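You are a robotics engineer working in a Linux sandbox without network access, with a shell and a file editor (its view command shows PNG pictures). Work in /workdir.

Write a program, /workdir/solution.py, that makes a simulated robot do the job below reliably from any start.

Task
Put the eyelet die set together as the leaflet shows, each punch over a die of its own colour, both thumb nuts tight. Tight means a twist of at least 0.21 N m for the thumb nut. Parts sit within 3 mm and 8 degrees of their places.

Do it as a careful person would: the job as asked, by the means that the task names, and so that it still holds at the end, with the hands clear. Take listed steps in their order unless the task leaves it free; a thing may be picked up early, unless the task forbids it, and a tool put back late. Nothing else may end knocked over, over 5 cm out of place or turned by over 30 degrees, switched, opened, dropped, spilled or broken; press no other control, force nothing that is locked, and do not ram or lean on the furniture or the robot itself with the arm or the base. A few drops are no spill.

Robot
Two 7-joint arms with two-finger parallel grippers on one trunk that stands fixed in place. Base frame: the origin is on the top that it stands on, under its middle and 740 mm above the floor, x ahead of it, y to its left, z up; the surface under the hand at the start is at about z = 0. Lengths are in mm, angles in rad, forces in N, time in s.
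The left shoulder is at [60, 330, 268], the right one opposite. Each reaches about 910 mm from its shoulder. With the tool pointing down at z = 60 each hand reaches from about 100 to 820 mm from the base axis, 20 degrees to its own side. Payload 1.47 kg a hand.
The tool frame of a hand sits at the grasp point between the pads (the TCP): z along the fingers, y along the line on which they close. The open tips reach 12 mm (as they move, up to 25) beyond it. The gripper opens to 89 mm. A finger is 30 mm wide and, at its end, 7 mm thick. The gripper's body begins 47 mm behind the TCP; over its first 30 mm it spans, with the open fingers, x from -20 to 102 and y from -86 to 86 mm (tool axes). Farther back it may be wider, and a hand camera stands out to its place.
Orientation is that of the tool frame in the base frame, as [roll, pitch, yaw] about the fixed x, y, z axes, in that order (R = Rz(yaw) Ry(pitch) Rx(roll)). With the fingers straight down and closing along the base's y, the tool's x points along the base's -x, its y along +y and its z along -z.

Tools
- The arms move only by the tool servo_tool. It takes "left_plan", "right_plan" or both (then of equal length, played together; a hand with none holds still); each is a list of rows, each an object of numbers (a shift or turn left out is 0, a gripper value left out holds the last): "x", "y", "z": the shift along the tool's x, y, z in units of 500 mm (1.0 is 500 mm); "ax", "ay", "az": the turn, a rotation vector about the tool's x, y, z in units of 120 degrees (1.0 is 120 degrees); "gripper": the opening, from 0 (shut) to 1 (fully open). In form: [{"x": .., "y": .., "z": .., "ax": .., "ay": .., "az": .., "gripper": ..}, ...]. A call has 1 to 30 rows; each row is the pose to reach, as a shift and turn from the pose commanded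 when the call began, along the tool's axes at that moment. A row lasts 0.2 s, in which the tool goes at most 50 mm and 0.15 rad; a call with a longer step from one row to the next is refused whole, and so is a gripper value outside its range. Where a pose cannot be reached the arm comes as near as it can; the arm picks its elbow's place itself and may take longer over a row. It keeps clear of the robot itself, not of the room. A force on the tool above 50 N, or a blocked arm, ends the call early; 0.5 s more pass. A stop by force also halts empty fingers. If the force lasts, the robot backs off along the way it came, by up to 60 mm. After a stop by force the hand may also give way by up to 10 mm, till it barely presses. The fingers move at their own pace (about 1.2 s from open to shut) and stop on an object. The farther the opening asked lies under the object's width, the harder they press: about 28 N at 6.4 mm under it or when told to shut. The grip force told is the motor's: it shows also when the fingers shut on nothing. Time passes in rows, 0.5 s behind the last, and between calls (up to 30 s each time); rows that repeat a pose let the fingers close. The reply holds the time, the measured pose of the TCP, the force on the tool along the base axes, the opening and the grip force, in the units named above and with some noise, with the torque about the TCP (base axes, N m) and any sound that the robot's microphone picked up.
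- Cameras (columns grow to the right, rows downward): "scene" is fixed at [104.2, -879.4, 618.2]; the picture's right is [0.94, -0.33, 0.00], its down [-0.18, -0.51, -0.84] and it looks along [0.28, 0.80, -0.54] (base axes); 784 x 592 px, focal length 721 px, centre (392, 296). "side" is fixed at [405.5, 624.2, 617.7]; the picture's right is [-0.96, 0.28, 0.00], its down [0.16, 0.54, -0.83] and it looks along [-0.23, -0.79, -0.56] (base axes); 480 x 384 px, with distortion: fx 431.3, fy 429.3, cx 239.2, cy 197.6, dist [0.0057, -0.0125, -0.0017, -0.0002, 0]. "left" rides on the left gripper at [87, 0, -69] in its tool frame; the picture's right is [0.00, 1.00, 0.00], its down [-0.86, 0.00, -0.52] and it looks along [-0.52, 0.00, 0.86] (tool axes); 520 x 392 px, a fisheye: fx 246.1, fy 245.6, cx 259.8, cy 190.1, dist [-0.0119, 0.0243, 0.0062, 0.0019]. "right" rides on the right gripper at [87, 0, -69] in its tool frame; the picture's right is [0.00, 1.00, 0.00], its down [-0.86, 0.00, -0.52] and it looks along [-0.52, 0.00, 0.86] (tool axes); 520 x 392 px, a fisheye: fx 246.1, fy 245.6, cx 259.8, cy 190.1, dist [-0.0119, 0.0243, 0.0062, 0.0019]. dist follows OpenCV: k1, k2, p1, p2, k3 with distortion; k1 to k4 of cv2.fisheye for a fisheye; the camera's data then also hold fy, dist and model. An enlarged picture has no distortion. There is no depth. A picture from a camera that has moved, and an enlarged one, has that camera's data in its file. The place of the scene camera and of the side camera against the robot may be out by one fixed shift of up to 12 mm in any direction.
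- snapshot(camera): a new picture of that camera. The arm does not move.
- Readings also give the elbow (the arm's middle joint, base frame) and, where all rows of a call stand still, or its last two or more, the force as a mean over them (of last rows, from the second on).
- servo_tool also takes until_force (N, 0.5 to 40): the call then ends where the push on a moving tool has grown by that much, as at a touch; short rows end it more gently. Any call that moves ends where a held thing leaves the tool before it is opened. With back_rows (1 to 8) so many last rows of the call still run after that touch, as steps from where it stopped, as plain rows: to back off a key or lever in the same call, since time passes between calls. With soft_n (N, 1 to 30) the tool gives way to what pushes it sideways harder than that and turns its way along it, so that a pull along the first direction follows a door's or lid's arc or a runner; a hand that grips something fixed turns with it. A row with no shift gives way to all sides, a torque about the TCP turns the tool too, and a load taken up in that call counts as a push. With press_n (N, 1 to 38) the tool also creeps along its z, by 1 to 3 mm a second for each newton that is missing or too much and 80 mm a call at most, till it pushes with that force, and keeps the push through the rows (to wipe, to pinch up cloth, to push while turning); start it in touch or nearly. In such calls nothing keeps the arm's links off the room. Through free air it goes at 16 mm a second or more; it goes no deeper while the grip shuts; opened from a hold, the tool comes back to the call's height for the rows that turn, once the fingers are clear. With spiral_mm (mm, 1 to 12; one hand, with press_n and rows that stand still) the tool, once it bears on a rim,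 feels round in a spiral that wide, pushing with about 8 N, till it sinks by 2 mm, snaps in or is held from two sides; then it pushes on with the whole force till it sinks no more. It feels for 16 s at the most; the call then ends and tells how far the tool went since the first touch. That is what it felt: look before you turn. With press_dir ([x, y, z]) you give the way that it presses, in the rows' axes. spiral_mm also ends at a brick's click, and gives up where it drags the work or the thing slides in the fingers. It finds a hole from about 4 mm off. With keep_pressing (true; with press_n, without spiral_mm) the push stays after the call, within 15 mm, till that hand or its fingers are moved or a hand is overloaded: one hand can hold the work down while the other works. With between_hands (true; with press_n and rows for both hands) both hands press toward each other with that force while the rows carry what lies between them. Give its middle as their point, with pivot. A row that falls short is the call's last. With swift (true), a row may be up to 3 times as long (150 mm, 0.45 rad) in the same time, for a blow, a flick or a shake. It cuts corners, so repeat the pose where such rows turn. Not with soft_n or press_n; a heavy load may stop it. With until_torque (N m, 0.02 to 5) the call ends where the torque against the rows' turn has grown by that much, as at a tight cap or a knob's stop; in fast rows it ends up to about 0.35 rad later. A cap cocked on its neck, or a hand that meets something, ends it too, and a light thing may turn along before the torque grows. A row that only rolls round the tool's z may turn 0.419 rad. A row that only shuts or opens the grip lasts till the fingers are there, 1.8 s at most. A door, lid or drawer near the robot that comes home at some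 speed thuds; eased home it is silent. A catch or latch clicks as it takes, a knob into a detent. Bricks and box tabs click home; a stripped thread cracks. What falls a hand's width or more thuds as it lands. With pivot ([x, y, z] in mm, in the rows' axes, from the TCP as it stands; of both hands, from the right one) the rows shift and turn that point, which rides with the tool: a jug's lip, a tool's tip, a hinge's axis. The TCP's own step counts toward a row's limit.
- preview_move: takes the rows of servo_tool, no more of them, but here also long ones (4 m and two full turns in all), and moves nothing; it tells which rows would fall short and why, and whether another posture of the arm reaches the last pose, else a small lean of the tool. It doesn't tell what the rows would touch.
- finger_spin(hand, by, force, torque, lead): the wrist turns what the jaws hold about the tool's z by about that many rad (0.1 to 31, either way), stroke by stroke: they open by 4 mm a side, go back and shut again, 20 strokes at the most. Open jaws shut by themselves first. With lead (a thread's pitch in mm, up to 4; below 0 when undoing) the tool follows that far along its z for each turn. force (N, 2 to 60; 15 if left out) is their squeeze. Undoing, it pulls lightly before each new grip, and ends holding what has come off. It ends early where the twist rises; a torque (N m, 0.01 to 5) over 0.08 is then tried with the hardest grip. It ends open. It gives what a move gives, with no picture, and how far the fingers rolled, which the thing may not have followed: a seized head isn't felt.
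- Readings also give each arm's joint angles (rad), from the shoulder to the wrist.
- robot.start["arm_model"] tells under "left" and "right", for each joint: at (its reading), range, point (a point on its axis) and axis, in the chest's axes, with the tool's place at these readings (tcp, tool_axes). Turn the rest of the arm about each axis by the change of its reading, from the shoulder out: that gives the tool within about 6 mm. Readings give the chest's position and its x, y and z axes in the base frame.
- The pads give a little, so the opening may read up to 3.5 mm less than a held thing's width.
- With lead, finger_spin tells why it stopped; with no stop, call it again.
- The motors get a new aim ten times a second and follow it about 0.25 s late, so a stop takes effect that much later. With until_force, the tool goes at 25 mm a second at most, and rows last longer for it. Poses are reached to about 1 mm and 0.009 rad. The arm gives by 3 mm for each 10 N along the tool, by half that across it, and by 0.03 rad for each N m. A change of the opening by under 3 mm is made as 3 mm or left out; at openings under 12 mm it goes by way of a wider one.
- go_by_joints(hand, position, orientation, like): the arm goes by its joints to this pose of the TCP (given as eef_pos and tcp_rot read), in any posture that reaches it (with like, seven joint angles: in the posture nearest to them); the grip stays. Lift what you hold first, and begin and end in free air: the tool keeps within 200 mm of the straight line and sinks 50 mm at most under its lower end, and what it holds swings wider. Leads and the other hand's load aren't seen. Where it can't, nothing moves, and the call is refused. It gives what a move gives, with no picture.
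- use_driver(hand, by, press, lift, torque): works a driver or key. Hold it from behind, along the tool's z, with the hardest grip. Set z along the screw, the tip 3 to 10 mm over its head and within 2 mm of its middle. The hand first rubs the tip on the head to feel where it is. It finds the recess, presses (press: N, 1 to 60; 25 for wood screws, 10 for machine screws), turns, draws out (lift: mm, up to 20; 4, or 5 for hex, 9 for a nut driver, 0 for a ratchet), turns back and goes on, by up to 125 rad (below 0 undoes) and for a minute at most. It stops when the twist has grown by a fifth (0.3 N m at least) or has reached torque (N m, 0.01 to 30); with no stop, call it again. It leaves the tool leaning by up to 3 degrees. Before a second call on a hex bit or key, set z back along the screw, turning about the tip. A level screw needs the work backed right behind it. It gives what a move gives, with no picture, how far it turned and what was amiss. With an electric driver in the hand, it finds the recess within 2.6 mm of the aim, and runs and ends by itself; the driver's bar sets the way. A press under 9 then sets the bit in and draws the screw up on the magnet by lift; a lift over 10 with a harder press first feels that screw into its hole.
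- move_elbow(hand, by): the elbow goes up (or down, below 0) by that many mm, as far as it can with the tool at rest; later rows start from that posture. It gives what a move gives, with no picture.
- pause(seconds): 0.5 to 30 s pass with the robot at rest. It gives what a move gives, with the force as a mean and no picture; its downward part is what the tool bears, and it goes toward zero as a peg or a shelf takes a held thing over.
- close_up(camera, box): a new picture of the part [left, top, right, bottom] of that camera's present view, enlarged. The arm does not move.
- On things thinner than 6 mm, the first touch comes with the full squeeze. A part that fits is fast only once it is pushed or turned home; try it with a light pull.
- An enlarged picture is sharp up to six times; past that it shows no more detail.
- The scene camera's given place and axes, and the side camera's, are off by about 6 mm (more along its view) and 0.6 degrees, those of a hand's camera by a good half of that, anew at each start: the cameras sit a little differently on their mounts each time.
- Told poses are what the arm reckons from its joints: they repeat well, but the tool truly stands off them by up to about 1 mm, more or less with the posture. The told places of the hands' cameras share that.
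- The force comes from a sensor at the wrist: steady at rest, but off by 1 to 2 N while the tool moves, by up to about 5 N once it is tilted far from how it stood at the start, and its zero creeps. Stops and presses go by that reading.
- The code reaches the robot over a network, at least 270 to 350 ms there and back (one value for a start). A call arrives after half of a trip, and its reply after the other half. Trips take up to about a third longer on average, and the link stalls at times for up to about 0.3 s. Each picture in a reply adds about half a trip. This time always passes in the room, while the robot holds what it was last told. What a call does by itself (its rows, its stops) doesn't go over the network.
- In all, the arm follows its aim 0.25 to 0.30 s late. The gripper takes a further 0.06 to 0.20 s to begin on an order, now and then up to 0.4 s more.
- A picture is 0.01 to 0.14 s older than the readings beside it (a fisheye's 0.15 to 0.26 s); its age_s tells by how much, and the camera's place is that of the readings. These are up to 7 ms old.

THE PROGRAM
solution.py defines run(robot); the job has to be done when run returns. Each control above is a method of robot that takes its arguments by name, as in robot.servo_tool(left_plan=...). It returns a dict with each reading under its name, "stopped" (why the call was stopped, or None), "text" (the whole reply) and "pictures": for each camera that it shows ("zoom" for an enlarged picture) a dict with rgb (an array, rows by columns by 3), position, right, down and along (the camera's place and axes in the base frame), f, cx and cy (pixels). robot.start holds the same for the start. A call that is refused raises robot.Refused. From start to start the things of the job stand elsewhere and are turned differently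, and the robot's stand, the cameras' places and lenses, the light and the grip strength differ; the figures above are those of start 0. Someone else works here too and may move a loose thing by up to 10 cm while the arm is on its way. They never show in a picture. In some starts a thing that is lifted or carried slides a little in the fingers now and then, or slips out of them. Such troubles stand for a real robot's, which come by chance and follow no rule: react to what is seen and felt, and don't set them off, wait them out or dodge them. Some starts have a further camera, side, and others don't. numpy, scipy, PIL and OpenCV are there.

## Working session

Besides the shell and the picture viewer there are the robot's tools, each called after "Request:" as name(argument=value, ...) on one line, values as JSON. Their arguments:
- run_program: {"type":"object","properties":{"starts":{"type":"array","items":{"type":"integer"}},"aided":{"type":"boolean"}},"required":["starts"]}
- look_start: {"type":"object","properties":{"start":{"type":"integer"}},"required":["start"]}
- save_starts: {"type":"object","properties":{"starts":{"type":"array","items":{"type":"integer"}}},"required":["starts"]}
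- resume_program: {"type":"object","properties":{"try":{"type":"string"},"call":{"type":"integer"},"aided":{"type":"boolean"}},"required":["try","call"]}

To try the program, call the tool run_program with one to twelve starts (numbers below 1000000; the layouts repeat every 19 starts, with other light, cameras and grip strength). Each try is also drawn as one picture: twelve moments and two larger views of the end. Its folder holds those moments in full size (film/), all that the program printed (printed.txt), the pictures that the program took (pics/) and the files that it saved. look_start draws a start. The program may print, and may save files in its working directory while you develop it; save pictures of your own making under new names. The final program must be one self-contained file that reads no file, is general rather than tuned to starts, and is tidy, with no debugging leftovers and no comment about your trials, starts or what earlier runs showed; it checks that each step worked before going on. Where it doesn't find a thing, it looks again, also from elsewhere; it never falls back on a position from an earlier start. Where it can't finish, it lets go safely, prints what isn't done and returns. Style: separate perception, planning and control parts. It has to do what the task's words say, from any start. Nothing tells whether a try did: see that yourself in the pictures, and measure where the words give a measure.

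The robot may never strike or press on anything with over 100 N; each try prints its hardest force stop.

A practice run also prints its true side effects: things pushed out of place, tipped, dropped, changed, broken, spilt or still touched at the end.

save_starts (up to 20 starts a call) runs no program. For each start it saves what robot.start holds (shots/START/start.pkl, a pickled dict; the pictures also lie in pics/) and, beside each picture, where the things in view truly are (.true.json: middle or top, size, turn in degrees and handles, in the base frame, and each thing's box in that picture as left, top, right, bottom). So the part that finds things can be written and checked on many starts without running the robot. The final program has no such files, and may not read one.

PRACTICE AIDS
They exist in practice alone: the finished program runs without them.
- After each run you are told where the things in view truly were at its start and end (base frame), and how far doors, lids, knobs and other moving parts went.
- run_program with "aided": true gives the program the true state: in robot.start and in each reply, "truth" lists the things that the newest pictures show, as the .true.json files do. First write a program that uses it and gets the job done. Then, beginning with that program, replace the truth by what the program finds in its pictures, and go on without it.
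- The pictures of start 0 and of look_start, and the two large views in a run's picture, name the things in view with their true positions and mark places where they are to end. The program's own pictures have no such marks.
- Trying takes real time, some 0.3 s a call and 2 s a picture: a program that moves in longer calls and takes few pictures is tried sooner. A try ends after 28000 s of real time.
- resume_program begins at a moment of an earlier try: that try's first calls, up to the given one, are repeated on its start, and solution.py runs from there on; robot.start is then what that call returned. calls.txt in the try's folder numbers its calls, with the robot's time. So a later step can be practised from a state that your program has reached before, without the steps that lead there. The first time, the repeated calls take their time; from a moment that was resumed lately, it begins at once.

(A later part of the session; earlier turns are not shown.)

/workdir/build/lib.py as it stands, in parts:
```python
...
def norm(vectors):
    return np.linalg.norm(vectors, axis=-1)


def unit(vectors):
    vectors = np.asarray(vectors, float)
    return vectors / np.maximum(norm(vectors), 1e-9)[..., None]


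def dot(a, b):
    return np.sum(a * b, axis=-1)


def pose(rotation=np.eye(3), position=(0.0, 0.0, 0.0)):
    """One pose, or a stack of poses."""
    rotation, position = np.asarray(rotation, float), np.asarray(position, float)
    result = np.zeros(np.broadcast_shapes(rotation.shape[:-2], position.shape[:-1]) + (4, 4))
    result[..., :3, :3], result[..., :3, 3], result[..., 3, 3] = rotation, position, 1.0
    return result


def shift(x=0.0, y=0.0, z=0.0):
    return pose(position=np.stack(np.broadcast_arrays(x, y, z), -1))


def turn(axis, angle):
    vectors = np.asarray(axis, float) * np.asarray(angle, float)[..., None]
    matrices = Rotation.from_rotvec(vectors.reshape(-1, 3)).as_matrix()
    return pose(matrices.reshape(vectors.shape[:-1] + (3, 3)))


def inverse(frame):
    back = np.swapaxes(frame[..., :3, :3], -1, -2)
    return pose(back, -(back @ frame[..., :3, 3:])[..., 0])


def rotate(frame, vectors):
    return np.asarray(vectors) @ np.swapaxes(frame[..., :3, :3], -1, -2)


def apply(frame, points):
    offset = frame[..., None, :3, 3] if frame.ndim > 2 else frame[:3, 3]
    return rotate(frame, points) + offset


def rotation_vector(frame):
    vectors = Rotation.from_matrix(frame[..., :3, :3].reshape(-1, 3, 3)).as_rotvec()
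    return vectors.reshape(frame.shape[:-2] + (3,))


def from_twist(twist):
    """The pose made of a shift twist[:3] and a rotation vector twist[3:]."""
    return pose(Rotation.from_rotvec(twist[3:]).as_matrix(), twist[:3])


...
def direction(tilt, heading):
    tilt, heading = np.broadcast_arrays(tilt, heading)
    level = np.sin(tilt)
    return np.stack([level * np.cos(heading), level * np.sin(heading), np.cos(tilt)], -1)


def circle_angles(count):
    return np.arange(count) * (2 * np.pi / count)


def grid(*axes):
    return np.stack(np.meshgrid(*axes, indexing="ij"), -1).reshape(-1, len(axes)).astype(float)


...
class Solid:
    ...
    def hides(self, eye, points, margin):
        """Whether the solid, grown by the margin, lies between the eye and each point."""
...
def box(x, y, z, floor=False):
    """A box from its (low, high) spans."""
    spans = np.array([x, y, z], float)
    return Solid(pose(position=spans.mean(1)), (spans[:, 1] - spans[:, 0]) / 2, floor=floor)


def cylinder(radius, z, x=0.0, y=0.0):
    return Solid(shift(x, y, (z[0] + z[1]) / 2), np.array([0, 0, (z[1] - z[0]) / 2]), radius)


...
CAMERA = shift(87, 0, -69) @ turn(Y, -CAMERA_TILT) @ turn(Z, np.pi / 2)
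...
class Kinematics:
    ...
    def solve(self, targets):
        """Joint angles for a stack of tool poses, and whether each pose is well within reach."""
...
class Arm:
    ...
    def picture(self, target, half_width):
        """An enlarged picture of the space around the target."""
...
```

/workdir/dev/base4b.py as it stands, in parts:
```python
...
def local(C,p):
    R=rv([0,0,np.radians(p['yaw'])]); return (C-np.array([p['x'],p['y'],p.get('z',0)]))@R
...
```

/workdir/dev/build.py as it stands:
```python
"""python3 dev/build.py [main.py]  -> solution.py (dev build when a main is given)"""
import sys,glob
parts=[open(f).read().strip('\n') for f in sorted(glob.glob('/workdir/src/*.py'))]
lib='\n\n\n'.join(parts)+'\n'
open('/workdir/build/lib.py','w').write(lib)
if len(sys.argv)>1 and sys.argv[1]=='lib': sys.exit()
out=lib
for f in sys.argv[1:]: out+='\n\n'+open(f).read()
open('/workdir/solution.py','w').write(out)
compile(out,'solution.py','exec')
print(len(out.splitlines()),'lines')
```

Request:
run_program(starts=[12,13,14,15,16,17,18], aided=true)

```text
start 12: the program ran to its end; ended at 127 s after 80 calls; force stops 0; side effects: none; picture: runs/022_start12/film.png
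truly, at the start (base frame, mm): die shoe middle [321.0, -100.0, 60.0], turned -90.0 degrees; eyelet die middle [200.0, -118.0, 13.0], turned -113.0 degrees; eyelet punch middle [245.0, 15.0, 7.0], turned 14.0 degrees; eyelet die middle [103.0, -8.0, 13.0], turned -67.0 degrees; eyelet punch middle [213.0, 135.0, 7.0], turned 105.0 degrees; hook die middle [394.0, -36.0, 11.0], turned -177.0 degrees; hook punch middle [422.0, -161.0, 22.0], turned -1.0 degrees; hook die middle [184.0, -44.0, 11.0], turned -65.0 degrees; hook punch middle [521.0, 251.0, 22.0], turned -10.0 degrees; die spring middle [600.0, 196.0, 22.0], turned -81.0 degrees; nylon collar middle [477.0, 132.0, 5.0], turned 49.0 degrees; die spring middle [376.0, 126.0, 31.0], turned 10.0 degrees; nylon collar middle [408.0, -93.0, 5.0], turned 140.0 degrees; punch holder middle [338.0, -290.0, 28.0], turned -171.0 degrees; striker plate middle [350.0, -363.0, 25.0], turned -171.0 degrees; edge fence middle [359.0, -425.0, 29.0], turned -171.0 degrees
truly, at the end (base frame, mm): die shoe middle [321.0, -100.0, 60.0], turned -90.0 degrees; eyelet die middle [200.0, -118.0, 13.0], turned -113.0 degrees; eyelet punch middle [245.0, 15.0, 7.0], turned 14.0 degrees; eyelet die middle [103.0, -8.0, 13.0], turned -67.0 degrees; eyelet punch middle [213.0, 135.0, 7.0], turned 105.0 degrees; hook die middle [394.0, -36.0, 11.0], turned -177.0 degrees; hook punch middle [422.0, -161.0, 22.0], turned -1.0 degrees; hook die middle [184.0, -44.0, 11.0], turned -65.0 degrees; hook punch middle [521.0, 251.0, 22.0], turned -10.0 degrees; die spring middle [600.0, 196.0, 22.0], turned -81.0 degrees; nylon collar middle [477.0, 132.0, 5.0], turned 49.0 degrees; die spring middle [376.0, 126.0, 31.0], turned 10.0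 degrees; nylon collar middle [408.0, -93.0, 5.0], turned 140.0 degrees; punch holder middle [338.0, -290.0, 28.0], turned -171.0 degrees; striker plate middle [350.0, -363.0, 25.0], turned -171.0 degrees; edge fence middle [359.0, -425.0, 29.0], turned -171.0 degrees
right survey done 49.4
right done 80.7
left survey done 102.7
go left [270. 560. 330.] None 0.7 [ 0.08 -0.76 -0.61  2.24 -0.4   1.56  0.39] [-0.83 -0.57  0.    2.27  0.    1.44 -0.05]
left done 126.5

start 13: the program ran to its end; ended at 131 s after 82 calls; force stops 0; side effects: none; picture: runs/022_start13/film.png
truly, at the start (base frame, mm): die shoe middle [265.0, -68.0, 60.0], turned 2.0 degrees; eyelet die middle [161.0, 103.0, 13.0], turned 70.0 degrees; eyelet punch middle [162.0, 295.0, 7.0], turned 43.0 degrees; eyelet die middle [486.0, 37.0, 13.0], turned -36.0 degrees; eyelet punch middle [494.0, 222.0, 7.0], turned 174.0 degrees; hook die middle [407.0, 197.0, 20.0], turned -56.0 degrees; hook punch middle [485.0, 174.0, 22.0], turned 131.0 degrees; hook die middle [328.0, 338.0, 11.0], turned -91.0 degrees; hook punch middle [398.0, 2.0, 22.0], turned -1.0 degrees; die spring middle [522.0, 301.0, 22.0], turned -90.0 degrees; nylon collar middle [291.0, 35.0, 5.0], turned -164.0 degrees; die spring middle [446.0, -27.0, 22.0], turned 169.0 degrees; nylon collar middle [225.0, 28.0, 5.0], turned 85.0 degrees; punch holder middle [280.0, -198.0, 28.0], turned 173.0 degrees; striker plate middle [271.0, -272.0, 25.0], turned 173.0 degrees; edge fence middle [263.0, -333.0, 29.0], turned 173.0 degrees
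truly, at the end (base frame, mm): die shoe middle [265.0, -68.0, 60.0], turned 2.0 degrees; eyelet die middle [161.0, 103.0, 13.0], turned 70.0 degrees; eyelet punch middle [162.0, 295.0, 7.0], turned 43.0 degrees; eyelet die middle [486.0, 37.0, 13.0], turned -36.0 degrees; eyelet punch middle [494.0, 222.0, 7.0], turned 174.0 degrees; hook die middle [407.0, 197.0, 20.0], turned -56.0 degrees; hook punch middle [485.0, 174.0, 22.0], turned 131.0 degrees; hook die middle [328.0, 338.0, 11.0], turned -91.0 degrees; hook punch middle [398.0, 2.0, 22.0], turned -1.0 degrees; die spring middle [522.0, 301.0, 22.0], turned -90.0 degrees; nylon collar middle [291.0, 35.0, 5.0], turned -164.0 degrees; die spring middle [446.0, -27.0, 22.0], turned 169.0 degrees; nylon collar middle [225.0, 28.0, 5.0], turned 85.0 degrees; punch holder middle [280.0, -198.0, 28.0], turned 173.0 degrees; striker plate middle [271.0, -272.0, 25.0], turned 173.0 degrees; edge fence middle [263.0, -333.0, 29.0], turned 173.0 degrees
go right [326. -43. 292.] None 0.1 [-0.1  -0.47  0.65  2.22  0.55  1.32 -1.61] [ 0.7  -0.36  0.    2.25  0.25  1.19 -1.35]
right survey done 45.5
right done 83.5
left survey done 108.7
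go left [314.  28. 225.] None 2.3 [ 0.46 -0.33  0.19  2.44  0.6   1.   -2.07] [ 0.66 -0.33  0.    2.45  0.53  0.97 -2.02]
left done 130.7

start 14: the program ran to its end; ended at 124 s after 78 calls; force stops 0; side effects: none; picture: runs/022_start14/film.png
truly, at the start (base frame, mm): die shoe middle [231.0, -193.0, 60.0], turned -77.0 degrees; eyelet die middle [232.0, -43.0, 13.0], turned -112.0 degrees; eyelet punch middle [477.0, -177.0, 7.0], turned 122.0 degrees; eyelet die middle [551.0, 76.0, 13.0], turned -69.0 degrees; eyelet punch middle [282.0, 147.0, 7.0], turned 47.0 degrees; hook die middle [138.0, 148.0, 11.0], turned 89.0 degrees; hook punch middle [492.0, 128.0, 22.0], turned 48.0 degrees; hook die middle [89.0, -72.0, 11.0], turned 40.0 degrees; hook punch middle [205.0, 169.0, 22.0], turned -168.0 degrees; die spring middle [379.0, 72.0, 31.0], turned 32.0 degrees; nylon collar middle [408.0, -173.0, 5.0], turned -147.0 degrees; die spring middle [492.0, -44.0, 22.0], turned 140.0 degrees; nylon collar middle [490.0, 51.0, 5.0], turned -119.0 degrees; punch holder middle [287.0, -373.0, 28.0], turned -174.0 degrees; striker plate middle [295.0, -446.0, 25.0], turned -174.0 degrees; edge fence middle [301.0, -508.0, 29.0], turned -174.0 degrees
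truly, at the end (base frame, mm): die shoe middle [231.0, -193.0, 60.0], turned -77.0 degrees; eyelet die middle [232.0, -43.0, 13.0], turned -112.0 degrees; eyelet punch middle [477.0, -177.0, 7.0], turned 122.0 degrees; eyelet die middle [551.0, 76.0, 13.0], turned -69.0 degrees; eyelet punch middle [282.0, 147.0, 7.0], turned 47.0 degrees; hook die middle [138.0, 148.0, 11.0], turned 89.0 degrees; hook punch middle [492.0, 128.0, 22.0], turned 48.0 degrees; hook die middle [89.0, -72.0, 11.0], turned 40.0 degrees; hook punch middle [205.0, 169.0, 22.0], turned -168.0 degrees; die spring middle [379.0, 72.0, 31.0], turned 32.0 degrees; nylon collar middle [408.0, -173.0, 5.0], turned -147.0 degrees; die spring middle [492.0, -44.0, 22.0], turned 140.0 degrees; nylon collar middle [490.0, 51.0, 5.0], turned -119.0 degrees; punch holder middle [287.0, -373.0, 28.0], turned -174.0 degrees; striker plate middle [295.0, -446.0, 25.0], turned -174.0 degrees; edge fence middle [301.0, -508.0, 29.0], turned -174.0 degrees
right survey done 52.9
right done 77.8
left survey done 102.6
go left [270. 560. 330.] None 1.5 [ 0.16 -0.79 -0.65  2.24 -0.45  1.58  0.44] [-0.83 -0.57  0.    2.27 -0.    1.44 -0.05]
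left done 123.7

start 15: the program ran to its end; ended at 126 s after 80 calls; force stops 0; side effects: none; picture: runs/022_start15/film.png
truly, at the start (base frame, mm): die shoe middle [280.0, -218.0, 60.0], turned -94.0 degrees; eyelet die middle [192.0, 116.0, 13.0], turned -106.0 degrees; eyelet punch middle [294.0, 142.0, 7.0], turned -83.0 degrees; eyelet die middle [454.0, -106.0, 13.0], turned 93.0 degrees; eyelet punch middle [513.0, 55.0, 7.0], turned -120.0 degrees; hook die middle [105.0, -114.0, 11.0], turned 170.0 degrees; hook punch middle [174.0, 16.0, 22.0], turned 65.0 degrees; hook die middle [379.0, -109.0, 11.0], turned 88.0 degrees; hook punch middle [331.0, 149.0, 12.0], turned 55.0 degrees; die spring middle [463.0, -178.0, 22.0], turned -100.0 degrees; nylon collar middle [135.0, -178.0, 5.0], turned 6.0 degrees; die spring middle [422.0, 122.0, 31.0], turned -165.0 degrees; nylon collar middle [186.0, 61.0, 5.0], turned -14.0 degrees; punch holder middle [274.0, -406.0, 28.0], turned 176.0 degrees; striker plate middle [268.0, -480.0, 25.0], turned 176.0 degrees; edge fence middle [264.0, -542.0, 29.0], turned 176.0 degrees
truly, at the end (base frame, mm): die shoe middle [280.0, -218.0, 60.0], turned -94.0 degrees; eyelet die middle [192.0, 116.0, 13.0], turned -106.0 degrees; eyelet punch middle [294.0, 142.0, 7.0], turned -83.0 degrees; eyelet die middle [454.0, -106.0, 13.0], turned 93.0 degrees; eyelet punch middle [513.0, 55.0, 7.0], turned -120.0 degrees; hook die middle [105.0, -114.0, 11.0], turned 170.0 degrees; hook punch middle [174.0, 16.0, 22.0], turned 65.0 degrees; hook die middle [379.0, -109.0, 11.0], turned 88.0 degrees; hook punch middle [331.0, 149.0, 12.0], turned 55.0 degrees; die spring middle [463.0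, -178.0, 22.0], turned -100.0 degrees; nylon collar middle [135.0, -178.0, 5.0], turned 6.0 degrees; die spring middle [422.0, 122.0, 31.0], turned -165.0 degrees; nylon collar middle [186.0, 61.0, 5.0], turned -14.0 degrees; punch holder middle [274.0, -406.0, 28.0], turned 176.0 degrees; striker plate middle [268.0, -480.0, 25.0], turned 176.0 degrees; edge fence middle [264.0, -542.0, 29.0], turned 176.0 degrees
right survey done 45.6
right done 80.1
left survey done 104.6
go left [331. -80. 197.] None 2.9 [ 0.45 -0.05  0.35  2.32  0.95  0.75 -2.34] [ 0.81 -0.05  0.    2.33  0.93  0.74 -2.33]
left done 125.5

start 16: the program ran to its end; ended at 123 s after 79 calls; force stops 0; side effects: none; picture: runs/022_start16/film.png
truly, at the start (base frame, mm): die shoe middle [284.0, -184.0, 60.0], turned 179.0 degrees; eyelet die middle [318.0, -52.0, 13.0], turned -24.0 degrees; eyelet punch middle [155.0, 25.0, 7.0], turned -173.0 degrees; eyelet die middle [191.0, 205.0, 13.0], turned -117.0 degrees; eyelet punch middle [284.0, 68.0, 16.0], turned -18.0 degrees; hook die middle [162.0, 67.0, 11.0], turned 48.0 degrees; hook punch middle [148.0, 129.0, 22.0], turned -41.0 degrees; hook die middle [367.0, -75.0, 11.0], turned 161.0 degrees; hook punch middle [279.0, -54.0, 22.0], turned 169.0 degrees; die spring middle [524.0, 90.0, 22.0], turned -131.0 degrees; nylon collar middle [244.0, 184.0, 11.0], turned 87.0 degrees; die spring middle [455.0, -66.0, 22.0], turned -102.0 degrees; nylon collar middle [385.0, 1.0, 14.0], turned -76.0 degrees; punch holder middle [361.0, -299.0, 28.0], turned 174.0 degrees; striker plate middle [353.0, -372.0, 25.0], turned 174.0 degrees; edge fence middle [346.0, -434.0, 29.0], turned 174.0 degrees
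truly, at the end (base frame, mm): die shoe middle [284.0, -184.0, 60.0], turned 179.0 degrees; eyelet die middle [318.0, -52.0, 13.0], turned -24.0 degrees; eyelet punch middle [155.0, 25.0, 7.0], turned -173.0 degrees; eyelet die middle [191.0, 205.0, 13.0], turned -117.0 degrees; eyelet punch middle [284.0, 68.0, 16.0], turned -18.0 degrees; hook die middle [162.0, 67.0, 11.0], turned 48.0 degrees; hook punch middle [148.0, 129.0, 22.0], turned -41.0 degrees; hook die middle [367.0, -75.0, 11.0], turned 161.0 degrees; hook punch middle [279.0, -54.0, 22.0], turned 169.0 degrees; die spring middle [524.0, 90.0, 22.0], turned -131.0 degrees; nylon collar middle [244.0, 184.0, 11.0], turned 87.0 degrees; die spring middle [455.0, -66.0, 22.0], turned -102.0 degrees; nylon collar middle [385.0, 1.0, 14.0], turned -76.0 degrees; punch holder middle [361.0, -299.0, 28.0], turned 174.0 degrees; striker plate middle [353.0, -372.0, 25.0], turned 174.0 degrees; edge fence middle [346.0, -434.0, 29.0], turned 174.0 degrees
right survey done 52.8
right done 79.5
left survey done 103.0
left done 123.2

start 17: the program ran to its end; ended at 127 s after 81 calls; force stops 0; side effects: none; picture: runs/022_start17/film.png
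truly, at the start (base frame, mm): die shoe middle [328.0, -103.0, 60.0], turned -84.0 degrees; eyelet die middle [499.0, 117.0, 13.0], turned -139.0 degrees; eyelet punch middle [440.0, -135.0, 7.0], turned -180.0 degrees; eyelet die middle [197.0, -17.0, 13.0], turned 172.0 degrees; eyelet punch middle [456.0, 268.0, 7.0], turned -44.0 degrees; hook die middle [416.0, -9.0, 11.0], turned 55.0 degrees; hook punch middle [207.0, -99.0, 22.0], turned -36.0 degrees; hook die middle [190.0, 206.0, 11.0], turned 41.0 degrees; hook punch middle [228.0, -220.0, 22.0], turned -155.0 degrees; die spring middle [166.0, 102.0, 22.0], turned -92.0 degrees; nylon collar middle [130.0, -21.0, 5.0], turned -148.0 degrees; die spring middle [380.0, 152.0, 31.0], turned 173.0 degrees; nylon collar middle [423.0, -75.0, 5.0], turned 179.0 degrees; punch holder middle [396.0, -303.0, 28.0], turned 175.0 degrees; striker plate middle [390.0, -377.0, 25.0], turned 175.0 degrees; edge fence middle [385.0, -438.0, 29.0], turned 175.0 degrees
truly, at the end (base frame, mm): die shoe middle [328.0, -103.0, 60.0], turned -84.0 degrees; eyelet die middle [499.0, 117.0, 13.0], turned -139.0 degrees; eyelet punch middle [440.0, -135.0, 7.0], turned -180.0 degrees; eyelet die middle [197.0, -17.0, 13.0], turned 172.0 degrees; eyelet punch middle [456.0, 268.0, 7.0], turned -44.0 degrees; hook die middle [416.0, -9.0, 11.0], turned 55.0 degrees; hook punch middle [207.0, -99.0, 22.0], turned -36.0 degrees; hook die middle [190.0, 206.0, 11.0], turned 41.0 degrees; hook punch middle [228.0, -220.0, 22.0], turned -155.0 degrees; die spring middle [166.0, 102.0, 22.0], turned -92.0 degrees; nylon collar middle [130.0, -21.0, 5.0], turned -148.0 degrees; die spring middle [380.0, 152.0, 31.0], turned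 173.0 degrees; nylon collar middle [423.0, -75.0, 5.0], turned 179.0 degrees; punch holder middle [396.0, -303.0, 28.0], turned 175.0 degrees; striker plate middle [390.0, -377.0, 25.0], turned 175.0 degrees; edge fence middle [385.0, -438.0, 29.0], turned 175.0 degrees
right survey done 49.2
right done 80.7
go left [427. 436. 292.] None 2.0 [-0.4  -0.46  0.03  2.36  0.2   1.09 -0.84] [-0.37 -0.47  0.    2.36  0.19  1.08 -0.84]
left survey done 102.9
go left [ 190. -154.  197.] None 35.4 [ 1.55  0.37 -0.07  1.66 -0.51  1.41  2.06] [ 1.58  0.27  0.    1.87 -0.66  1.3   2.75]
go left [270. 560. 330.] None 0.7 [ 0.4  -0.95 -0.74  2.22 -0.58  1.7   0.6 ] [-0.83 -0.57  0.    2.27  0.    1.44 -0.05]
left done 127.2

start 18: the program ran to its end; ended at 118 s after 81 calls; force stops 0; side effects: none; picture: runs/022_start18/film.png
truly, at the start (base frame, mm): die shoe middle [272.0, -57.0, 60.0], turned -90.0 degrees; eyelet die middle [489.0, 207.0, 13.0], turned 76.0 degrees; eyelet punch middle [413.0, -63.0, 7.0], turned 160.0 degrees; eyelet die middle [347.0, 306.0, 13.0], turned -33.0 degrees; eyelet punch middle [121.0, 38.0, 7.0], turned -132.0 degrees; hook die middle [357.0, 117.0, 20.0], turned -34.0 degrees; hook punch middle [159.0, 270.0, 22.0], turned -142.0 degrees; hook die middle [462.0, 319.0, 11.0], turned 136.0 degrees; hook punch middle [427.0, -29.0, 22.0], turned 67.0 degrees; die spring middle [446.0, 41.0, 22.0], turned -75.0 degrees; nylon collar middle [171.0, 195.0, 10.0], turned 135.0 degrees; die spring middle [365.0, -81.0, 22.0], turned -79.0 degrees; nylon collar middle [145.0, -109.0, 5.0], turned 126.0 degrees; punch holder middle [305.0, -242.0, 28.0], turned -175.0 degrees; striker plate middle [311.0, -316.0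, 25.0], turned -175.0 degrees; edge fence middle [316.0, -378.0, 29.0], turned -175.0 degrees
truly, at the end (base frame, mm): die shoe middle [272.0, -57.0, 60.0], turned -90.0 degrees; eyelet die middle [489.0, 207.0, 13.0], turned 76.0 degrees; eyelet punch middle [413.0, -63.0, 7.0], turned 160.0 degrees; eyelet die middle [347.0, 306.0, 13.0], turned -33.0 degrees; eyelet punch middle [121.0, 38.0, 7.0], turned -132.0 degrees; hook die middle [357.0, 117.0, 20.0], turned -34.0 degrees; hook punch middle [159.0, 270.0, 22.0], turned -142.0 degrees; hook die middle [462.0, 319.0, 11.0], turned 136.0 degrees; hook punch middle [427.0, -29.0, 22.0], turned 67.0 degrees; die spring middle [446.0, 41.0, 22.0], turned -75.0 degrees; nylon collar middle [171.0, 195.0, 10.0], turned 135.0 degrees; die spring middle [365.0, -81.0, 22.0], turned -79.0 degrees; nylon collar middle [145.0, -109.0, 5.0], turned 126.0 degrees; punch holder middle [305.0, -242.0, 28.0], turned -175.0 degrees; striker plate middle [311.0, -316.0, 25.0], turned -175.0 degrees; edge fence middle [316.0, -378.0, 29.0], turned -175.0 degrees
right survey done 42.6
right done 72.4
left survey done 95.7
go left [245. -47. 251.] None 0.9 [ 0.48 -0.25  0.63  2.2   0.06  1.12 -0.11] [ 1.16 -0.2   0.    2.2  -0.1   1.12  0.02]
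left done 118.0
```

```bash
cd /workdir && cat > dev/data.py <<'E'
import pickle, glob, cv2, numpy as np, sys
sys.path.insert(0,'/workdir/build')
np.set_printoptions(suppress=True,precision=2,linewidth=200)
def folder(n): return glob.glob(f'/workdir/runs/02[012]_start{n}')[0]
def load(f):
    """record, and its pictures each with the last readings"""
    if isinstance(f,int): f=folder(f)
    d=pickle.load(open(f+'/rec.pkl','rb')); files=sorted(glob.glob(f+'/pics/*_zoom.png'),key=lambda p:int(p.split('/')[-1].split('_')[0])); pics=[]; last=d['start']
    for k,(name,kw,r) in enumerate(d['log']):
        if not isinstance(r,dict): continue
        if name=='close_up':
            p=dict(r['pictures']['zoom']); p['file']=files[len(pics)] if len(pics)<len(files) else None; p['side']=kw['camera']; p['read']=last; p['call']=k; pics.append(p)
        elif 'right_eef_pos' in r: last=r
    d['pics']=pics
    return d
def rgb(p):
    if 'rgb' not in p: p['rgb']=cv2.imread(p['file'])[:,:,::-1].copy()
    return p
def sheet(ims,cols,name='/workdir/view/m.png',size=None):
    if size: ims=[cv2.resize(i,None,fx=size/max(i.shape[:2]),fy=size/max(i.shape[:2]),interpolation=cv2.INTER_AREA if size<max(i.shape[:2]) else cv2.INTER_CUBIC) for i in ims]
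    h=max(i.shape[0] for i in ims); w=max(i.shape[1] for i in ims); rows=(len(ims)+cols-1)//cols
    M=np.zeros((rows*h,cols*w,3),np.uint8)
    for k,i in enumerate(ims): M[(k//cols)*h:(k//cols)*h+i.shape[0],(k%cols)*w:(k%cols)*w+i.shape[1]]=i if i.ndim==3 else i[...,None]
    cv2.imwrite(name,M[:,:,::-1])
E
python3 - <<'E'
import sys; sys.path.insert(0,'dev')
from data import *
for n in (7,17):
    d=load(n)
    for name,kw,r in d['log']:
        if isinstance(r,dict) and ('short' in r['text'] or 'meet' in r['text']): print(n,name,[l for l in r['text'].split('\n') if 'short' in l or 'meet' in l], [k for k in r if 'short' in k])
# table colour per picture
for n in range(19):
    d=load(n); out={}
    for p,t in zip(d['pics'],d['extra']):
        im=rgb(p)['rgb'].reshape(-1,3)[::37].astype(float); s=(im.max(1)-im.min(1))/(im.max(1)+1)
        g=cv2.cvtColor(p['rgb'],cv2.COLOR_RGB2GRAY).astype(np.float32); noise=np.median(np.abs(g-cv2.GaussianBlur(g,(0,0),2)))*1.48
        if t[0]=='survey': out.setdefault(p['side'],[]).append([*np.median(im[s<0.15],0),noise])
    print(n,*[f"{s} {np.median(v,0)} G {np.percentile(np.array(v)[:,1],[0,100])}" for s,v in out.items()])
E
```

```text
7 servo_tool ['left hand out of reach, approached as far as the arm can: row 6 (row 6: the arm would meet the other arm; short by 13.0 mm and 0.14 rad)'] []
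17 servo_tool ['left hand out of reach, approached as far as the arm can: row 9 (row 9: the arm would meet the other arm; short by 10.0 mm and 0.157 rad)'] []
0 right [129.   129.   121.     0.99] G [108. 163.] left [165.   168.   156.     1.27] G [131. 174.]
1 right [158.   159.   160.     2.32] G [144. 182.] left [137.   134.   135.     1.23] G [121. 144.]
2 right [120.   117.   115.     1.77] G [ 94. 151.] left [140.   142.   138.     2.64] G [112. 150.]
3 right [129.  137.  140.    1.6] G [105. 185.] left [135.   142.   147.     1.76] G [119. 159.]
4 right [161.   159.   152.     1.17] G [133. 187.] left [159.   169.   169.     1.26] G [154. 184.]
5 right [175.   180.   177.     1.09] G [136. 225.] left [169.   176.   178.     1.05] G [154. 185.]
6 right [153.   153.   153.     0.95] G [113. 183.] left [151.   151.   150.     0.91] G [126. 159.]
7 right [144.   145.   143.     1.74] G [125. 184.] left [136.   135.   136.     1.82] G [124. 167.]
8 right [174.   160.   151.     0.87] G [135. 197.] left [177.   173.   169.     2.27] G [154. 189.]
9 right [152.   149.   140.     2.34] G [123. 181.] left [159.   165.   161.     1.56] G [151. 172.]
10 right [146.   148.   148.     0.93] G [115. 170.] left [119.   114.   111.     2.47] G [108. 124.]
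11 right [150.   151.   146.     2.49] G [129. 175.] left [145.   148.   147.     1.65] G [132. 168.]
12 right [155.   153.   151.     2.63] G [135. 189.] left [154.   156.   163.     2.12] G [148. 183.]
13 right [148.   153.   157.     2.12] G [121. 181.] left [133.   141.   146.     2.41] G [133. 172.]
14 right [176.   161.   154.     2.11] G [118. 195.] left [157.   155.   150.     1.02] G [132. 168.]
15 right [134.   130.   125.     2.12] G [110. 148.] left [137.   130.   129.     1.97] G [119. 146.]
16 right [143.   148.   147.     2.57] G [128. 183.] left [136.   140.   137.     1.56] G [124. 143.]
17 right [134.   140.   139.     0.98] G [125. 173.] left [122.   122.   123.     1.67] G [101. 129.]
18 right [122.   125.   122.     1.98] G [ 93. 149.] left [125.   125.   119.     1.47] G [112. 135.]
```

```bash
cd /workdir && cat > src/20_shapes.py <<'E'
# ======================================================================================
# Models
# ======================================================================================

def rim(radius, z, x=0.0, y=0.0):
    """A level circle as rows of a point and the short piece of edge that it stands for."""
    count = int(np.clip(4 * radius, 12, 48))
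    spokes = radius * direction(np.pi / 2, circle_angles(count))
    return np.hstack([spokes + [x, y, z], np.cross(Z, spokes) * 2 * np.pi / count])


def line(start, end, spacing):
    start, end = np.asarray(start, float), np.asarray(end, float)
    count = max(2, int(norm(end - start) / spacing))
    piece = (end - start) / count
    return np.hstack([start + np.outer(np.arange(count) + 0.5, piece), np.tile(piece, (count, 1))])


def top_edges(solid, spacing=4.0):
    corners = apply(solid.frame, solid.half * [[-1, -1, 1], [1, -1, 1], [1, 1, 1], [-1, 1, 1]])
    return np.vstack([line(a, b, spacing) for a, b in zip(corners, np.roll(corners, 1, 0))])


@dataclass(eq=False)
class Shape:
    """A kind of thing: the solids that fill it, its edges, and points that show its colour.

    Mantles are upright cones (x, y, radius, z, radius, z), whose edges depend on the view.
    """

    name: str
    colour: str
    solids: list
    edges: np.ndarray
    core: np.ndarray
    mantles: list = field(default_factory=list)
    profile: np.ndarray = None
    grip_radius: float = 0.0
    grip_span: tuple = (0.0, 0.0)

    @functools.cached_property
    def hull(self):
        return np.vstack([solid.corners() for solid in self.solids])

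    @property
    def height(self):
        return self.hull[:, 2].max()

    @property
    def middle(self):
        return Z * self.height / 2

    @property
    def reach(self):
        return norm(self.hull - self.middle).max()

    @property
    def is_round(self):
        return self.profile is not None

    def outline(self, eye):
        """The edges that an eye at this place in the shape's frame can see."""
        edges = [self.edges]
        for x, y, low_radius, low, high_radius, high in self.mantles:
            away = eye[:2] - [x, y]
            radius = low_radius + (high_radius - low_radius) * (eye[2] - low) / (high - low)
            if abs(radius) < norm(away):
                spread = np.arccos(radius / norm(away))
                for side in direction(np.pi / 2, np.arctan2(away[1], away[0]) + spread * np.r_[-1, 1]):
                    edges.append(line([x, y, low] + low_radius * side,
                                      [x, y, high] + high_radius * side,
                                      1.5 if self.is_round else 5.0))
        edges = np.vstack(edges)
        return edges[~hidden(self.solids, eye, edges[:, :3], -0.45)]


def hidden(solids, eye, points, margin):
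    result = np.zeros(len(points), bool)
    for solid in solids:
        result |= solid.hides(eye, points, margin)
    return result


def turned(name, colour, profile, rims, grip_span, bore=0.0):
    """A round part from the (radius, z) corners of its outside and its visible (radius, z) rims."""
    profile = np.array(profile, float)
    sides = [(a, b) for a, b in zip(profile, profile[1:]) if b[1] > a[1]]
    solids = [cylinder((a[0] + b[0]) / 2, (a[1], b[1])) for a, b in sides]
    core = [rim((min(a[0], b[0]) + (bore or 0.2 * a[0])) / 2, z)[::3, :3]
            for a, b in sides if b[1] - a[1] > 8 for z in np.arange(a[1] + 3, b[1] - 1, 5)]
    return Shape(name, colour, solids, np.vstack([rim(*circle) for circle in rims]), np.vstack(core),
                 [(0, 0, *a, *b) for a, b in sides if b[1] - a[1] > 3], profile,
                 profile[:, 0].max(), grip_span)


def plate(name, colour, length, width, height, holes):
    """A flat part with (x, y, radius) holes."""
    body = box((-length / 2, length / 2), (-width / 2, width / 2), (0, height))
    core = grid(np.linspace(-0.45, 0.45, 14) * length, np.array([-0.3, 0.0, 0.3]) * width, [height])
    for x, y, radius in holes:
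        core = core[norm(core[:, :2] - [x, y]) > radius + 2]
    edges = np.vstack([top_edges(body)] + [rim(radius, height, x, y) for x, y, radius in holes])
    return Shape(name, colour, [body], edges, core, grip_radius=width / 2, grip_span=(0, height))


DIE_BODY = [(5.9, 0), (5.9, 10), (10, 10), (10, 22)]
DIE_RIMS = [(5.4, 0), (10, 10), (10, 22)]
PUNCH_HEAD = [(4.95, 32), (9, 32), (9, 44)]
PUNCH_RIMS = [(9, 32), (8.7, 44)]
EYELET_DIE = turned("eyelet die", "silver", DIE_BODY + [(3.5, 22), (2, 26)],
                    DIE_RIMS + [(2.4, 25)], (10, 22))
HOOK_DIE = turned("hook die", "gold", DIE_BODY + [(7.5, 22), (7.5, 24)],
                  DIE_RIMS + [(7.5, 24), (5, 24)], (10, 22))
EYELET_PUNCH = turned("eyelet punch", "silver", [(1, 0), (4.95, 7)] + PUNCH_HEAD, PUNCH_RIMS, (32, 44))
HOOK_PUNCH = turned("hook punch", "gold", [(3.5, 0), (4.95, 1.8)] + PUNCH_HEAD,
                    PUNCH_RIMS + [(4, 0.5)], (32, 44))


def sleeve(name, colour, radius, bore, height):
    return turned(name, colour, [(radius, 0), (radius, height)],
                  grid([radius, bore], [0, height]), (0, height), bore)


SPRING = sleeve("spring", "red", 13.5, 8.6, 44)
COLLAR = sleeve("collar", "white", 13, 8.4, 10)
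NUT = sleeve("thumb nut", "black", 14.75, 4.3, 15)

POSTS, ROW = (-75, 75), -2.5
FENCE = plate("edge fence", "green", 110, 14, 16, [(x, 0, 3.5) for x in (-34, 34)])
STRIKER = plate("striker plate", "black", 190, 42, 8, [(x, 0, 8.7) for x in POSTS])
HOLDER = plate("punch holder", "blue", 190, 42, 14,
               [(x, 0, 8.3) for x in POSTS] + [(x, 0, 5.2) for x in (-39, -13, 13)])


def die_shoe():
    shoe = plate("die shoe", "slate", 200, 95, 20, [(x, ROW, 6.3) for x in (-39, -13, 13, 39)])
    for x in POSTS:
        shoe.solids += [cylinder(8, (20, 103), x, ROW), cylinder(4, (103, 120.5), x, ROW)]
        shoe.mantles += [(x, ROW, 8, 30, 8, 101), (x, ROW, 4, 106, 4, 119)]
        shoe.edges = np.vstack([shoe.edges, rim(3.2, 120.5, x, ROW)])
    for x in (-34, 34):
        shoe.solids.append(cylinder(3, (20, 31), x, 32.5))
        shoe.edges = np.vstack([shoe.edges, rim(2.6, 31, x, 32.5)])
    return shoe


SHOE = die_shoe()


@dataclass(eq=False)
class Thing:
    """A shape at a pose, with the share of its edges and of its colour that the pictures showed."""

    shape: Shape
    pose: np.ndarray
    match: float = 0.0
    tint: float = 0.0
    evidence: float = 0.0

    @property
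    def centre(self):
        return apply(self.pose, self.shape.middle)

    @property
    def solids(self):
        return [solid.moved(self.pose) for solid in self.shape.solids]
E
cat > src/30_view.py <<'E'
# ======================================================================================
# Perception
# ======================================================================================

def ramp(values, zero, one):
    return np.clip((values - zero) / (one - zero), 0, 1)


def sample(image, pixels):
    pixels = np.asarray(pixels, np.float32)
    flat = pixels.reshape(-1, pixels.shape[-2], 2)
    values = cv2.remap(image, flat, None, cv2.INTER_LINEAR)
    return values.reshape(pixels.shape[:-1] + image.shape[2:])


class View:
    """An enlarged picture of a hand camera, with its white balance and brightness evened out."""

    def __init__(self, picture, tool, mount):
        self.tool, self.mount = tool, mount
        self.focal, self.centre = picture["f"], np.array([picture["cx"], picture["cy"]]) - 0.5
        image = np.asarray(picture["rgb"], np.float32)
        self.size = np.array(image.shape[1::-1])
        pixels = cv2.resize(image, (64, 64), interpolation=cv2.INTER_AREA).reshape(-1, 3)
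        self.grey = np.median(pixels[np.ptp(pixels, axis=1) < 0.17 * pixels.max(1)], axis=0)
        self.image = image
        axes = np.transpose([picture["right"], picture["down"], picture["along"]])
        self.told = pose(Rotation.from_matrix(axes).as_matrix(), picture["position"])
        self.use_told = False

    @property
    def camera(self):
        return (self.told if self.use_told else self.tool @ CAMERA) @ self.mount

    def project(self, local):
        """Pixels of points that are given in the camera's frame."""
        return local[..., :2] / np.maximum(local[..., 2:], 1.0) * self.focal + self.centre

    def shows(self, pixels, border=3):
        return ((pixels > border) & (pixels < self.size - 1 - border)).all(-1)

    @functools.cached_property
    def gradients(self):
        smooth = cv2.GaussianBlur(np.sqrt(self.image + 8) * 24, (0, 0), 0.9)
        return cv2.Scharr(smooth, -1, 1, 0) / 32, cv2.Scharr(smooth, -1, 0, 1) / 32

    @functools.cached_property
    def noise(self):
        return float(np.percentile(norm(np.dstack(self.gradients)[::4, ::4]), 40))

    def nearest_edges(self, pixels, normals, reach):
        """Along each normal: the way to the likeliest edge in pixels, and how clear that edge is."""
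        steps = np.arange(-np.ceil(2 * reach) - 3, np.ceil(2 * reach) + 3.1, 0.5)
        places = pixels[:, None] + steps[:, None] * normals[:, None]
        dx, dy = (sample(gradient, places) for gradient in self.gradients)
        across = norm(dx * normals[:, None, :1] + dy * normals[:, None, 1:])
        aligned = (across / np.maximum(np.hypot(norm(dx), norm(dy)), 1e-6)) ** 6
        sharp = across - 0.7 * ndimage.minimum_filter1d(across, 13, axis=1)
        clear = (ramp(sharp, 1.2 * self.noise, 2 * self.noise + 4) * aligned)[:, 1:-1]
        left, here, right = across[:, :-2], across[:, 1:-1], across[:, 2:]
        clear *= (here >= left) & (here > right)
        offsets = steps[1:-1] + 0.25 * (left - right) / np.minimum(left - 2 * here + right, -1e-6)
        likely = clear * here ** 0.25 * np.exp(-0.5 * (offsets / reach) ** 2)
        best = np.arange(len(pixels)), likely.argmax(1)
        return np.clip(offsets[best], steps[0], steps[-1]), clear[best]
E
cat > src/31_fit.py <<'E'
def edge_errors(thing, view, occluders, reach):
    """How far the thing's edges lie from the picture's.

    Returns the errors in mm, their weights, the edges' seen lengths, and the errors' slopes
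    against a twist of the thing and a twist of the camera.
    """
    to_camera = inverse(view.camera) @ thing.pose
    edges = thing.shape.outline(inverse(to_camera)[:3, 3])
    edges = edges[view.shows(view.project(apply(to_camera, edges[:, :3])))]
    edges = edges[~hidden(occluders, view.camera[:3, 3], apply(thing.pose, edges[:, :3]), -0.4)]
    if not len(edges):
        return np.zeros(0), np.zeros(0), np.zeros(0), np.zeros((0, 12))
    points = apply(to_camera, edges[:, :3])
    pixels, scale = view.project(points), view.focal / points[:, 2]
    pieces = view.project(points + rotate(to_camera, edges[:, 3:])) - pixels
    normals, lengths = unit(pieces[:, ::-1] * [-1, 1]), norm(pieces) / scale
    offsets, clear = view.nearest_edges(pixels, normals, max(0.8, reach * scale.mean()))
    slope = np.c_[normals, -dot(normals, points[:, :2]) / points[:, 2]]
    own = slope @ to_camera[:3, :3]
    slopes = np.hstack([own, np.cross(edges[:, :3], own), -slope, -np.cross(points, slope)])
    return offsets / scale, clear, lengths, slopes


def refine(thing, views, freedom, occluders=(), reaches=(2.0, 1.5, 1.0, 0.7, 0.5, 0.4), mount=None):
    """The thing moved onto the edges in the pictures.

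    The freedom is how far it may be expected to shift along and turn about its own axes.  A
    camera mount that is handed in, and that the views share, is corrected along with it.
    """
    start, thing = thing.pose, Thing(thing.shape, thing.pose)
    spread = np.r_[freedom, np.repeat([4.0, 0.008], 3) * (mount is not None)]
    for reach in reaches:
        errors, clear, lengths, slopes = map(
            np.concatenate, zip(*(edge_errors(thing, view, occluders, reach) for view in views)))
        slopes *= spread
        moved = np.concatenate([np.r_[change[:3, 3], rotation_vector(change)] for change in
                                (inverse(start) @ thing.pose, np.eye(4) if mount is None else mount)])
        step = np.zeros(12)
        for _ in range(3):
            left = errors - slopes @ step
            weights = clear * np.minimum(lengths, 2) / (1 + (left / reach) ** 2) ** 2 / (2 * reach) ** 2
            step = np.linalg.solve(slopes.T * weights @ slopes + np.eye(12),
                                   slopes.T * weights @ errors - moved / np.maximum(spread, 1e-3)
                                   * (spread > 0))
        thing.pose = thing.pose @ from_twist((step * spread)[:6])
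        if mount is not None:
            mount[:] = mount @ from_twist((step * spread)[6:])
    found = clear * np.exp(-0.5 * ((errors - slopes @ step) / 0.6) ** 2)
    thing.match = found @ lengths / max(lengths.sum(), 1e-6)
    thing.evidence = (found - 0.35) @ lengths
    return thing
E
python3 dev/build.py lib; cat >> dev/data.py <<'E'
import lib as S
def tool_of(p):
    r=p['read']; s=p['side']
    return S.pose(S.Rotation.from_euler('xyz',r[s+'_tcp_rot']).as_matrix(),r[s+'_eef_pos'])
def views_of(d,mounts=None):
    mounts=mounts or dict(left=np.eye(4),right=np.eye(4)); out=[]
    for p,t in zip(d['pics'],d['extra']):
        v=S.View(rgb(p),tool_of(p),mounts[p['side']]); v.tag=t[0]; v.side=p['side']; v.rgb=p['rgb']; out.append(v)
    return out,mounts
def truth(d,name): return [t for t in d['start']['truth'] if t['name']==name]
def flat(t): return S.shift(t['centre'][0],t['centre'][1],t['foot_top_z'][0])@S.turn(S.Z,np.radians(t['yaw']))
def draw(v,things,k=1.0,crop=None,half=40,occ=()):
    im=v.rgb; off=np.zeros(2)
    if crop is not None:
        c=S.apply(S.inverse(v.camera),crop); u=v.project(c); h=half*v.focal/c[2]; k=k/(2*h); off=u-h
        im=cv2.warpAffine(im,np.array([[k,0,-off[0]*k],[0,k,-off[1]*k]]),(int(round(2*h*k)),)*2,flags=cv2.INTER_CUBIC)
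    else: im=cv2.warpAffine(im,np.array([[k,0,0],[0,k,0]],float),tuple(int(x) for x in v.size*k),flags=cv2.INTER_CUBIC)
    for t in things:
        T=S.inverse(v.camera)@t.pose; e=t.shape.outline(S.inverse(T)[:3,3])
        e=e[~S.hidden(occ,v.camera[:3,3],S.apply(t.pose,e[:,:3]),-.4)]
        for u in (v.project(S.apply(T,e[:,:3]))-off)*k:
            if np.abs(u).max()<3000: cv2.circle(im,tuple(int(x) for x in u*16),10,(255,0,255),-1,cv2.LINE_AA,4)
    return im
E
cat > dev/t_calib.py <<'E'
from data import *
import time
out={}
for n in range(19):
    d=load(n); row=[]
    for told in (False,True):
        V,M=views_of(d)
        for v in V: v.use_told=told
        T=S.Thing(S.SHOE,flat(truth(d,'die shoe')[0]))
        for side in('right','left'):
            vs=[v for v in V if v.tag=='calib' and v.side==side]
            R=S.refine(T,vs,[10,10,0,0,0,.1],reaches=(4,3,3,2,2,1.5,1,.7,.5,.4,.4),mount=M[side])
            per=np.array([(S.inverse(R.pose)@S.refine(R,[v],[3,3,0,0,0,.02],reaches=(.7,.5,.4)).pose)[:2,3] for v in vs])
            row.append(f"{side[0]} m{R.match:.2f} d{(R.pose-T.pose)[:2,3]} rms{np.sqrt((per**2).sum(1).mean()):.2f}"+(f" {M[side][:3,3].round(1)}{np.degrees(S.rotation_vector(M[side]))}" if not told else ''))
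        if not told: out[n]=M
    print(n,' | '.join(row))
pickle.dump(out,open('/workdir/build/mounts.pkl','wb'))
E
cd dev && time python3 t_calib.py
```

```text
0 r m0.74 d[0.13 0.18] rms0.33 [ 3.1  2.7 -7.5][ 0.08 -0.06 -0.05] | l m0.75 d[-0.88  1.42] rms0.80 [ 1.9 -0.2  2.2][ 0.41 -0.69  0.48] | r m0.81 d[0.11 1.56] rms0.11 | l m0.70 d[-0.53  0.82] rms0.76
1 r m0.64 d[ 0.08 -0.48] rms0.36 [ 0.  -2.7 -5.9][-0.2  -0.43 -0.09] | l m0.59 d[-0.82  0.14] rms0.99 [-1.6  1.2  2.1][0.28 0.05 0.16] | r m0.67 d[ 1.11 -1.18] rms0.13 | l m0.65 d[-1.36  0.14] rms0.73
2 r m0.73 d[-0.09 -0.69] rms0.27 [-0.5 -0.8  4.8][-0.17 -0.33 -0.01] | l m0.70 d[ 0.62 -0.24] rms0.44 [ 1.5 -0.6  2.2][-0.03 -0.3  -0.25] | r m0.74 d[-0.91 -0.81] rms0.22 | l m0.75 d[ 0.66 -0.56] rms0.18
3 r m0.69 d[0.16 0.  ] rms0.53 [ 0.6 -0.3  3.7][ 0.01 -0.07  0.05] | l m0.68 d[-0.23 -0.49] rms0.57 [ 2.6  0.8 -2.9][-0.03 -0.03  0.13] | r m0.73 d[1.47 1.16] rms0.27 | l m0.65 d[-0.13 -0.89] rms0.62
4 r m0.78 d[-0.64 -0.01] rms0.21 [-0.2  1.7  3.8][-0.08 -0.09 -0.19] | l m0.69 d[0.28 0.24] rms0.57 [-0.2  0.8  6.5][ 0.02 -0.1   0.01] | r m0.80 d[-1.5  -0.08] rms0.09 | l m0.77 d[ 0.8  -0.19] rms0.19
5 r m0.82 d[0.03 0.93] rms0.24 [-0.6  2.6 -0.9][-0.4  -0.12 -0.21] | l m0.79 d[-0.07 -0.05] rms0.19 [-1.1 -1.2 -1.8][-0.3   0.26  0.41] | r m0.82 d[ 0.6  -0.01] rms0.23 | l m0.79 d[-0.42  0.13] rms0.19
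6 r m0.72 d[1.64 0.33] rms0.56 [ 1.2 -1.9  8.9][-0.11 -0.38  0.05] | l m0.79 d[0.15 0.52] rms0.20 [-3.1  0.4  2.6][-0.26  0.11  0.2 ] | r m0.70 d[3.14 0.82] rms0.65 | l m0.80 d[ 0.44 -0.23] rms0.11
7 r m0.70 d[0.32 0.58] rms0.58 [-0.1  0.4  2.2][-0.35 -0.09  0.52] | l m0.74 d[-0.57  0.66] rms0.39 [ 1.7  3.8 -6.1][ 0.01 -0.11 -0.25] | r m0.61 d[ 0.69 -1.25] rms1.14 | l m0.79 d[-1.64  0.19] rms0.16
8 r m0.79 d[0.09 0.34] rms0.25 [-3.5  0.  -5.1][ 0.15 -0.44  0.18] | l m0.79 d[0.3  0.17] rms0.31 [ 3.5 -3.8 -3.8][ 0.36 -0.19  0.13] | r m0.74 d[-0.01  0.69] rms0.52 | l m0.79 d[ 0.66 -0.68] rms0.35
9 r m0.70 d[ 0.31 -0.01] rms0.28 [1.4 0.8 4.2][-0.09  0.25  0.25] | l m0.64 d[-0.24 -0.46] rms0.35 [-1.3  0.8  2.6][-0.09  0.01  0.08] | r m0.72 d[1.59 0.84] rms0.25 | l m0.67 d[ 0.72 -0.51] rms0.29
10 r m0.79 d[ 0.01 -0.75] rms0.25 [0.1 1.7 6.1][ 0.24 -0.23 -0.04] | l m0.80 d[0.06 0.07] rms0.19 [ 0.3  0.4 -8.6][-0.    0.03  0.03] | r m0.78 d[1.79 0.65] rms0.32 | l m0.75 d[ 0.55 -0.39] rms0.34
11 r m0.70 d[-0.13 -0.7 ] rms0.31 [-3.7 -4.1 -1. ][-0.07  0.43 -0.06] | l m0.76 d[-0.51 -0.32] rms0.44 [-0.3  4.5  1.5][ 0.2   0.44 -0.18] | r m0.67 d[-1.16 -1.28] rms0.42 | l m0.83 d[-0.74  0.14] rms0.22
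12 r m0.73 d[-0.59  0.14] rms0.24 [0.4 0.2 3.9][-0.19 -0.54 -0.05] | l m0.69 d[-0.31  0.4 ] rms0.50 [ 4.5 -0.2  0.1][-0.05 -0.4   0.2 ] | r m0.67 d[-0.34 -1.43] rms0.57 | l m0.73 d[-0.74  0.62] rms0.29
13 r m0.80 d[ 0.75 -0.52] rms0.19 [-2.9 -1.1  2. ][ 0.04 -0.04  0.33] | l m0.74 d[ 0.88 -1.04] rms0.42 [ 0.6 -1.6  0.3][-0.49  0.33 -0.33] | r m0.71 d[ 1.21 -1.43] rms0.62 | l m0.81 d[ 0.63 -1.2 ] rms0.18
14 r m0.71 d[-0.3   0.69] rms0.54 [ 2.2  1.2 -6.2][-0.28 -0.04  0.01] | l m0.79 d[-0.31  1.88] rms0.34 [-0.3 -2.7  4.3][-0.24 -0.22  0.61] | r m0.80 d[1.22 1.06] rms0.14 | l m0.82 d[-0.68  1.23] rms0.21
15 r m0.65 d[ 0.19 -0.49] rms0.29 [0.1 1.2 0.2][ 0.09  0.17 -0.07] | l m0.74 d[ 0.52 -0.35] rms0.18 [ 3.4 -0.7  6. ][ 0.15 -0.31 -0.12] | r m0.67 d[ 1.6  -0.46] rms0.17 | l m0.74 d[ 0.29 -0.88] rms0.17
16 r m0.69 d[-0.75 -0.58] rms0.26 [ 0.3  0.5 -2.8][-0.41  0.24 -0.17] | l m0.69 d[-0.26 -0.44] rms0.15 [1.3 1.5 9.7][-0.1  -0.12  0.04] | r m0.64 d[-0.67 -2.13] rms0.38 | l m0.68 d[-0.96 -0.48] rms0.23
17 r m0.73 d[ 0.1  -0.84] rms0.41 [3.5 0.4 5.8][-0.22  0.09  0.31] | l m0.79 d[ 0.32 -0.11] rms0.15 [ 1.4  3.  -0.3][-0.23 -0.13 -0.17] | r m0.78 d[1.24 0.56] rms0.28 | l m0.77 d[ 0.6 -0.3] rms0.24
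18 r m0.77 d[ 0.19 -0.38] rms0.15 [-0.2  1.6  5.6][0.05 0.03 0.17] | l m0.76 d[ 1.2  -0.25] rms0.18 [4.8 2.2 3.3][ 0.1   0.38 -0.5 ] | r m0.75 d[2.07 0.17] rms0.34 | l m0.77 d[ 1.49 -0.77] rms0.12
real	0m24.938s
user	0m24.484s
sys	0m0.431s
```

```bash
cd /workdir/dev && cat > t_blend.py <<'E'
from data import *
res={}
for n in range(19):
    d=load(n); V,M=views_of(d)
    for v in V: v.tool0=v.tool.copy()
    T=S.Thing(S.SHOE,flat(truth(d,'die shoe')[0]))
    for side in('right','left'):
        vs=[v for v in V if v.tag=='calib' and v.side==side]; row=[]
        for a in (-1,-.5,0,.5,1,1.5,2):
            M[side][:]=np.eye(4)
            for v in vs:
                D=S.inverse(v.tool0@S.CAMERA)@v.told; v.tool=v.tool0@S.CAMERA@S.from_twist(a*np.r_[D[:3,3],S.rotation_vector(D)])@S.inverse(S.CAMERA)
            R=S.refine(T,vs,[10,10,0,0,0,.1],reaches=(4,3,3,2,2,1.5,1.5,1,1,.7,.5,.4,.4),mount=M[side])
            per=np.array([(S.inverse(R.pose)@S.refine(R,[v],[3,3,0,0,0,.02],reaches=(.7,.5,.4)).pose)[:2,3] for v in vs])
            row.append([np.sqrt((per**2).sum(1).mean()),S.norm((R.pose-T.pose)[:2,3]),R.match])
        res[n,side]=np.array(row)
A=np.array(list(res.values())); print(np.median(A,0).T); print(A[::3,:,0])
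E
python3 t_blend.py
```

```text
[[0.61 0.45 0.31 0.23 0.25 0.39 0.58]
 [1.02 0.72 0.61 0.88 1.36 1.64 1.97]
 [0.66 0.7  0.74 0.76 0.74 0.71 0.67]]
[[0.72 0.53 0.33 0.21 0.11 0.16 0.29]
 [0.76 1.18 0.99 0.78 0.73 0.78 1.03]
 [0.78 0.63 0.53 0.24 0.27 0.53 0.89]
 [0.89 0.82 0.57 0.34 0.19 0.18 0.23]
 [0.6  0.57 0.56 0.58 0.65 0.74 0.83]
 [0.74 0.57 0.39 0.25 0.16 0.21 0.33]
 [0.78 0.52 0.28 0.15 0.25 0.48 0.73]
 [0.35 0.24 0.19 0.24 0.34 0.47 0.62]
 [0.44 0.31 0.24 0.34 0.57 0.81 1.05]
 [0.93 0.55 0.42 0.22 0.18 0.29 0.53]
 [0.55 0.42 0.29 0.19 0.17 0.25 0.38]
 [0.4  0.25 0.15 0.15 0.23 0.34 0.51]
 [0.38 0.22 0.15 0.2  0.34 0.52 0.65]]
```

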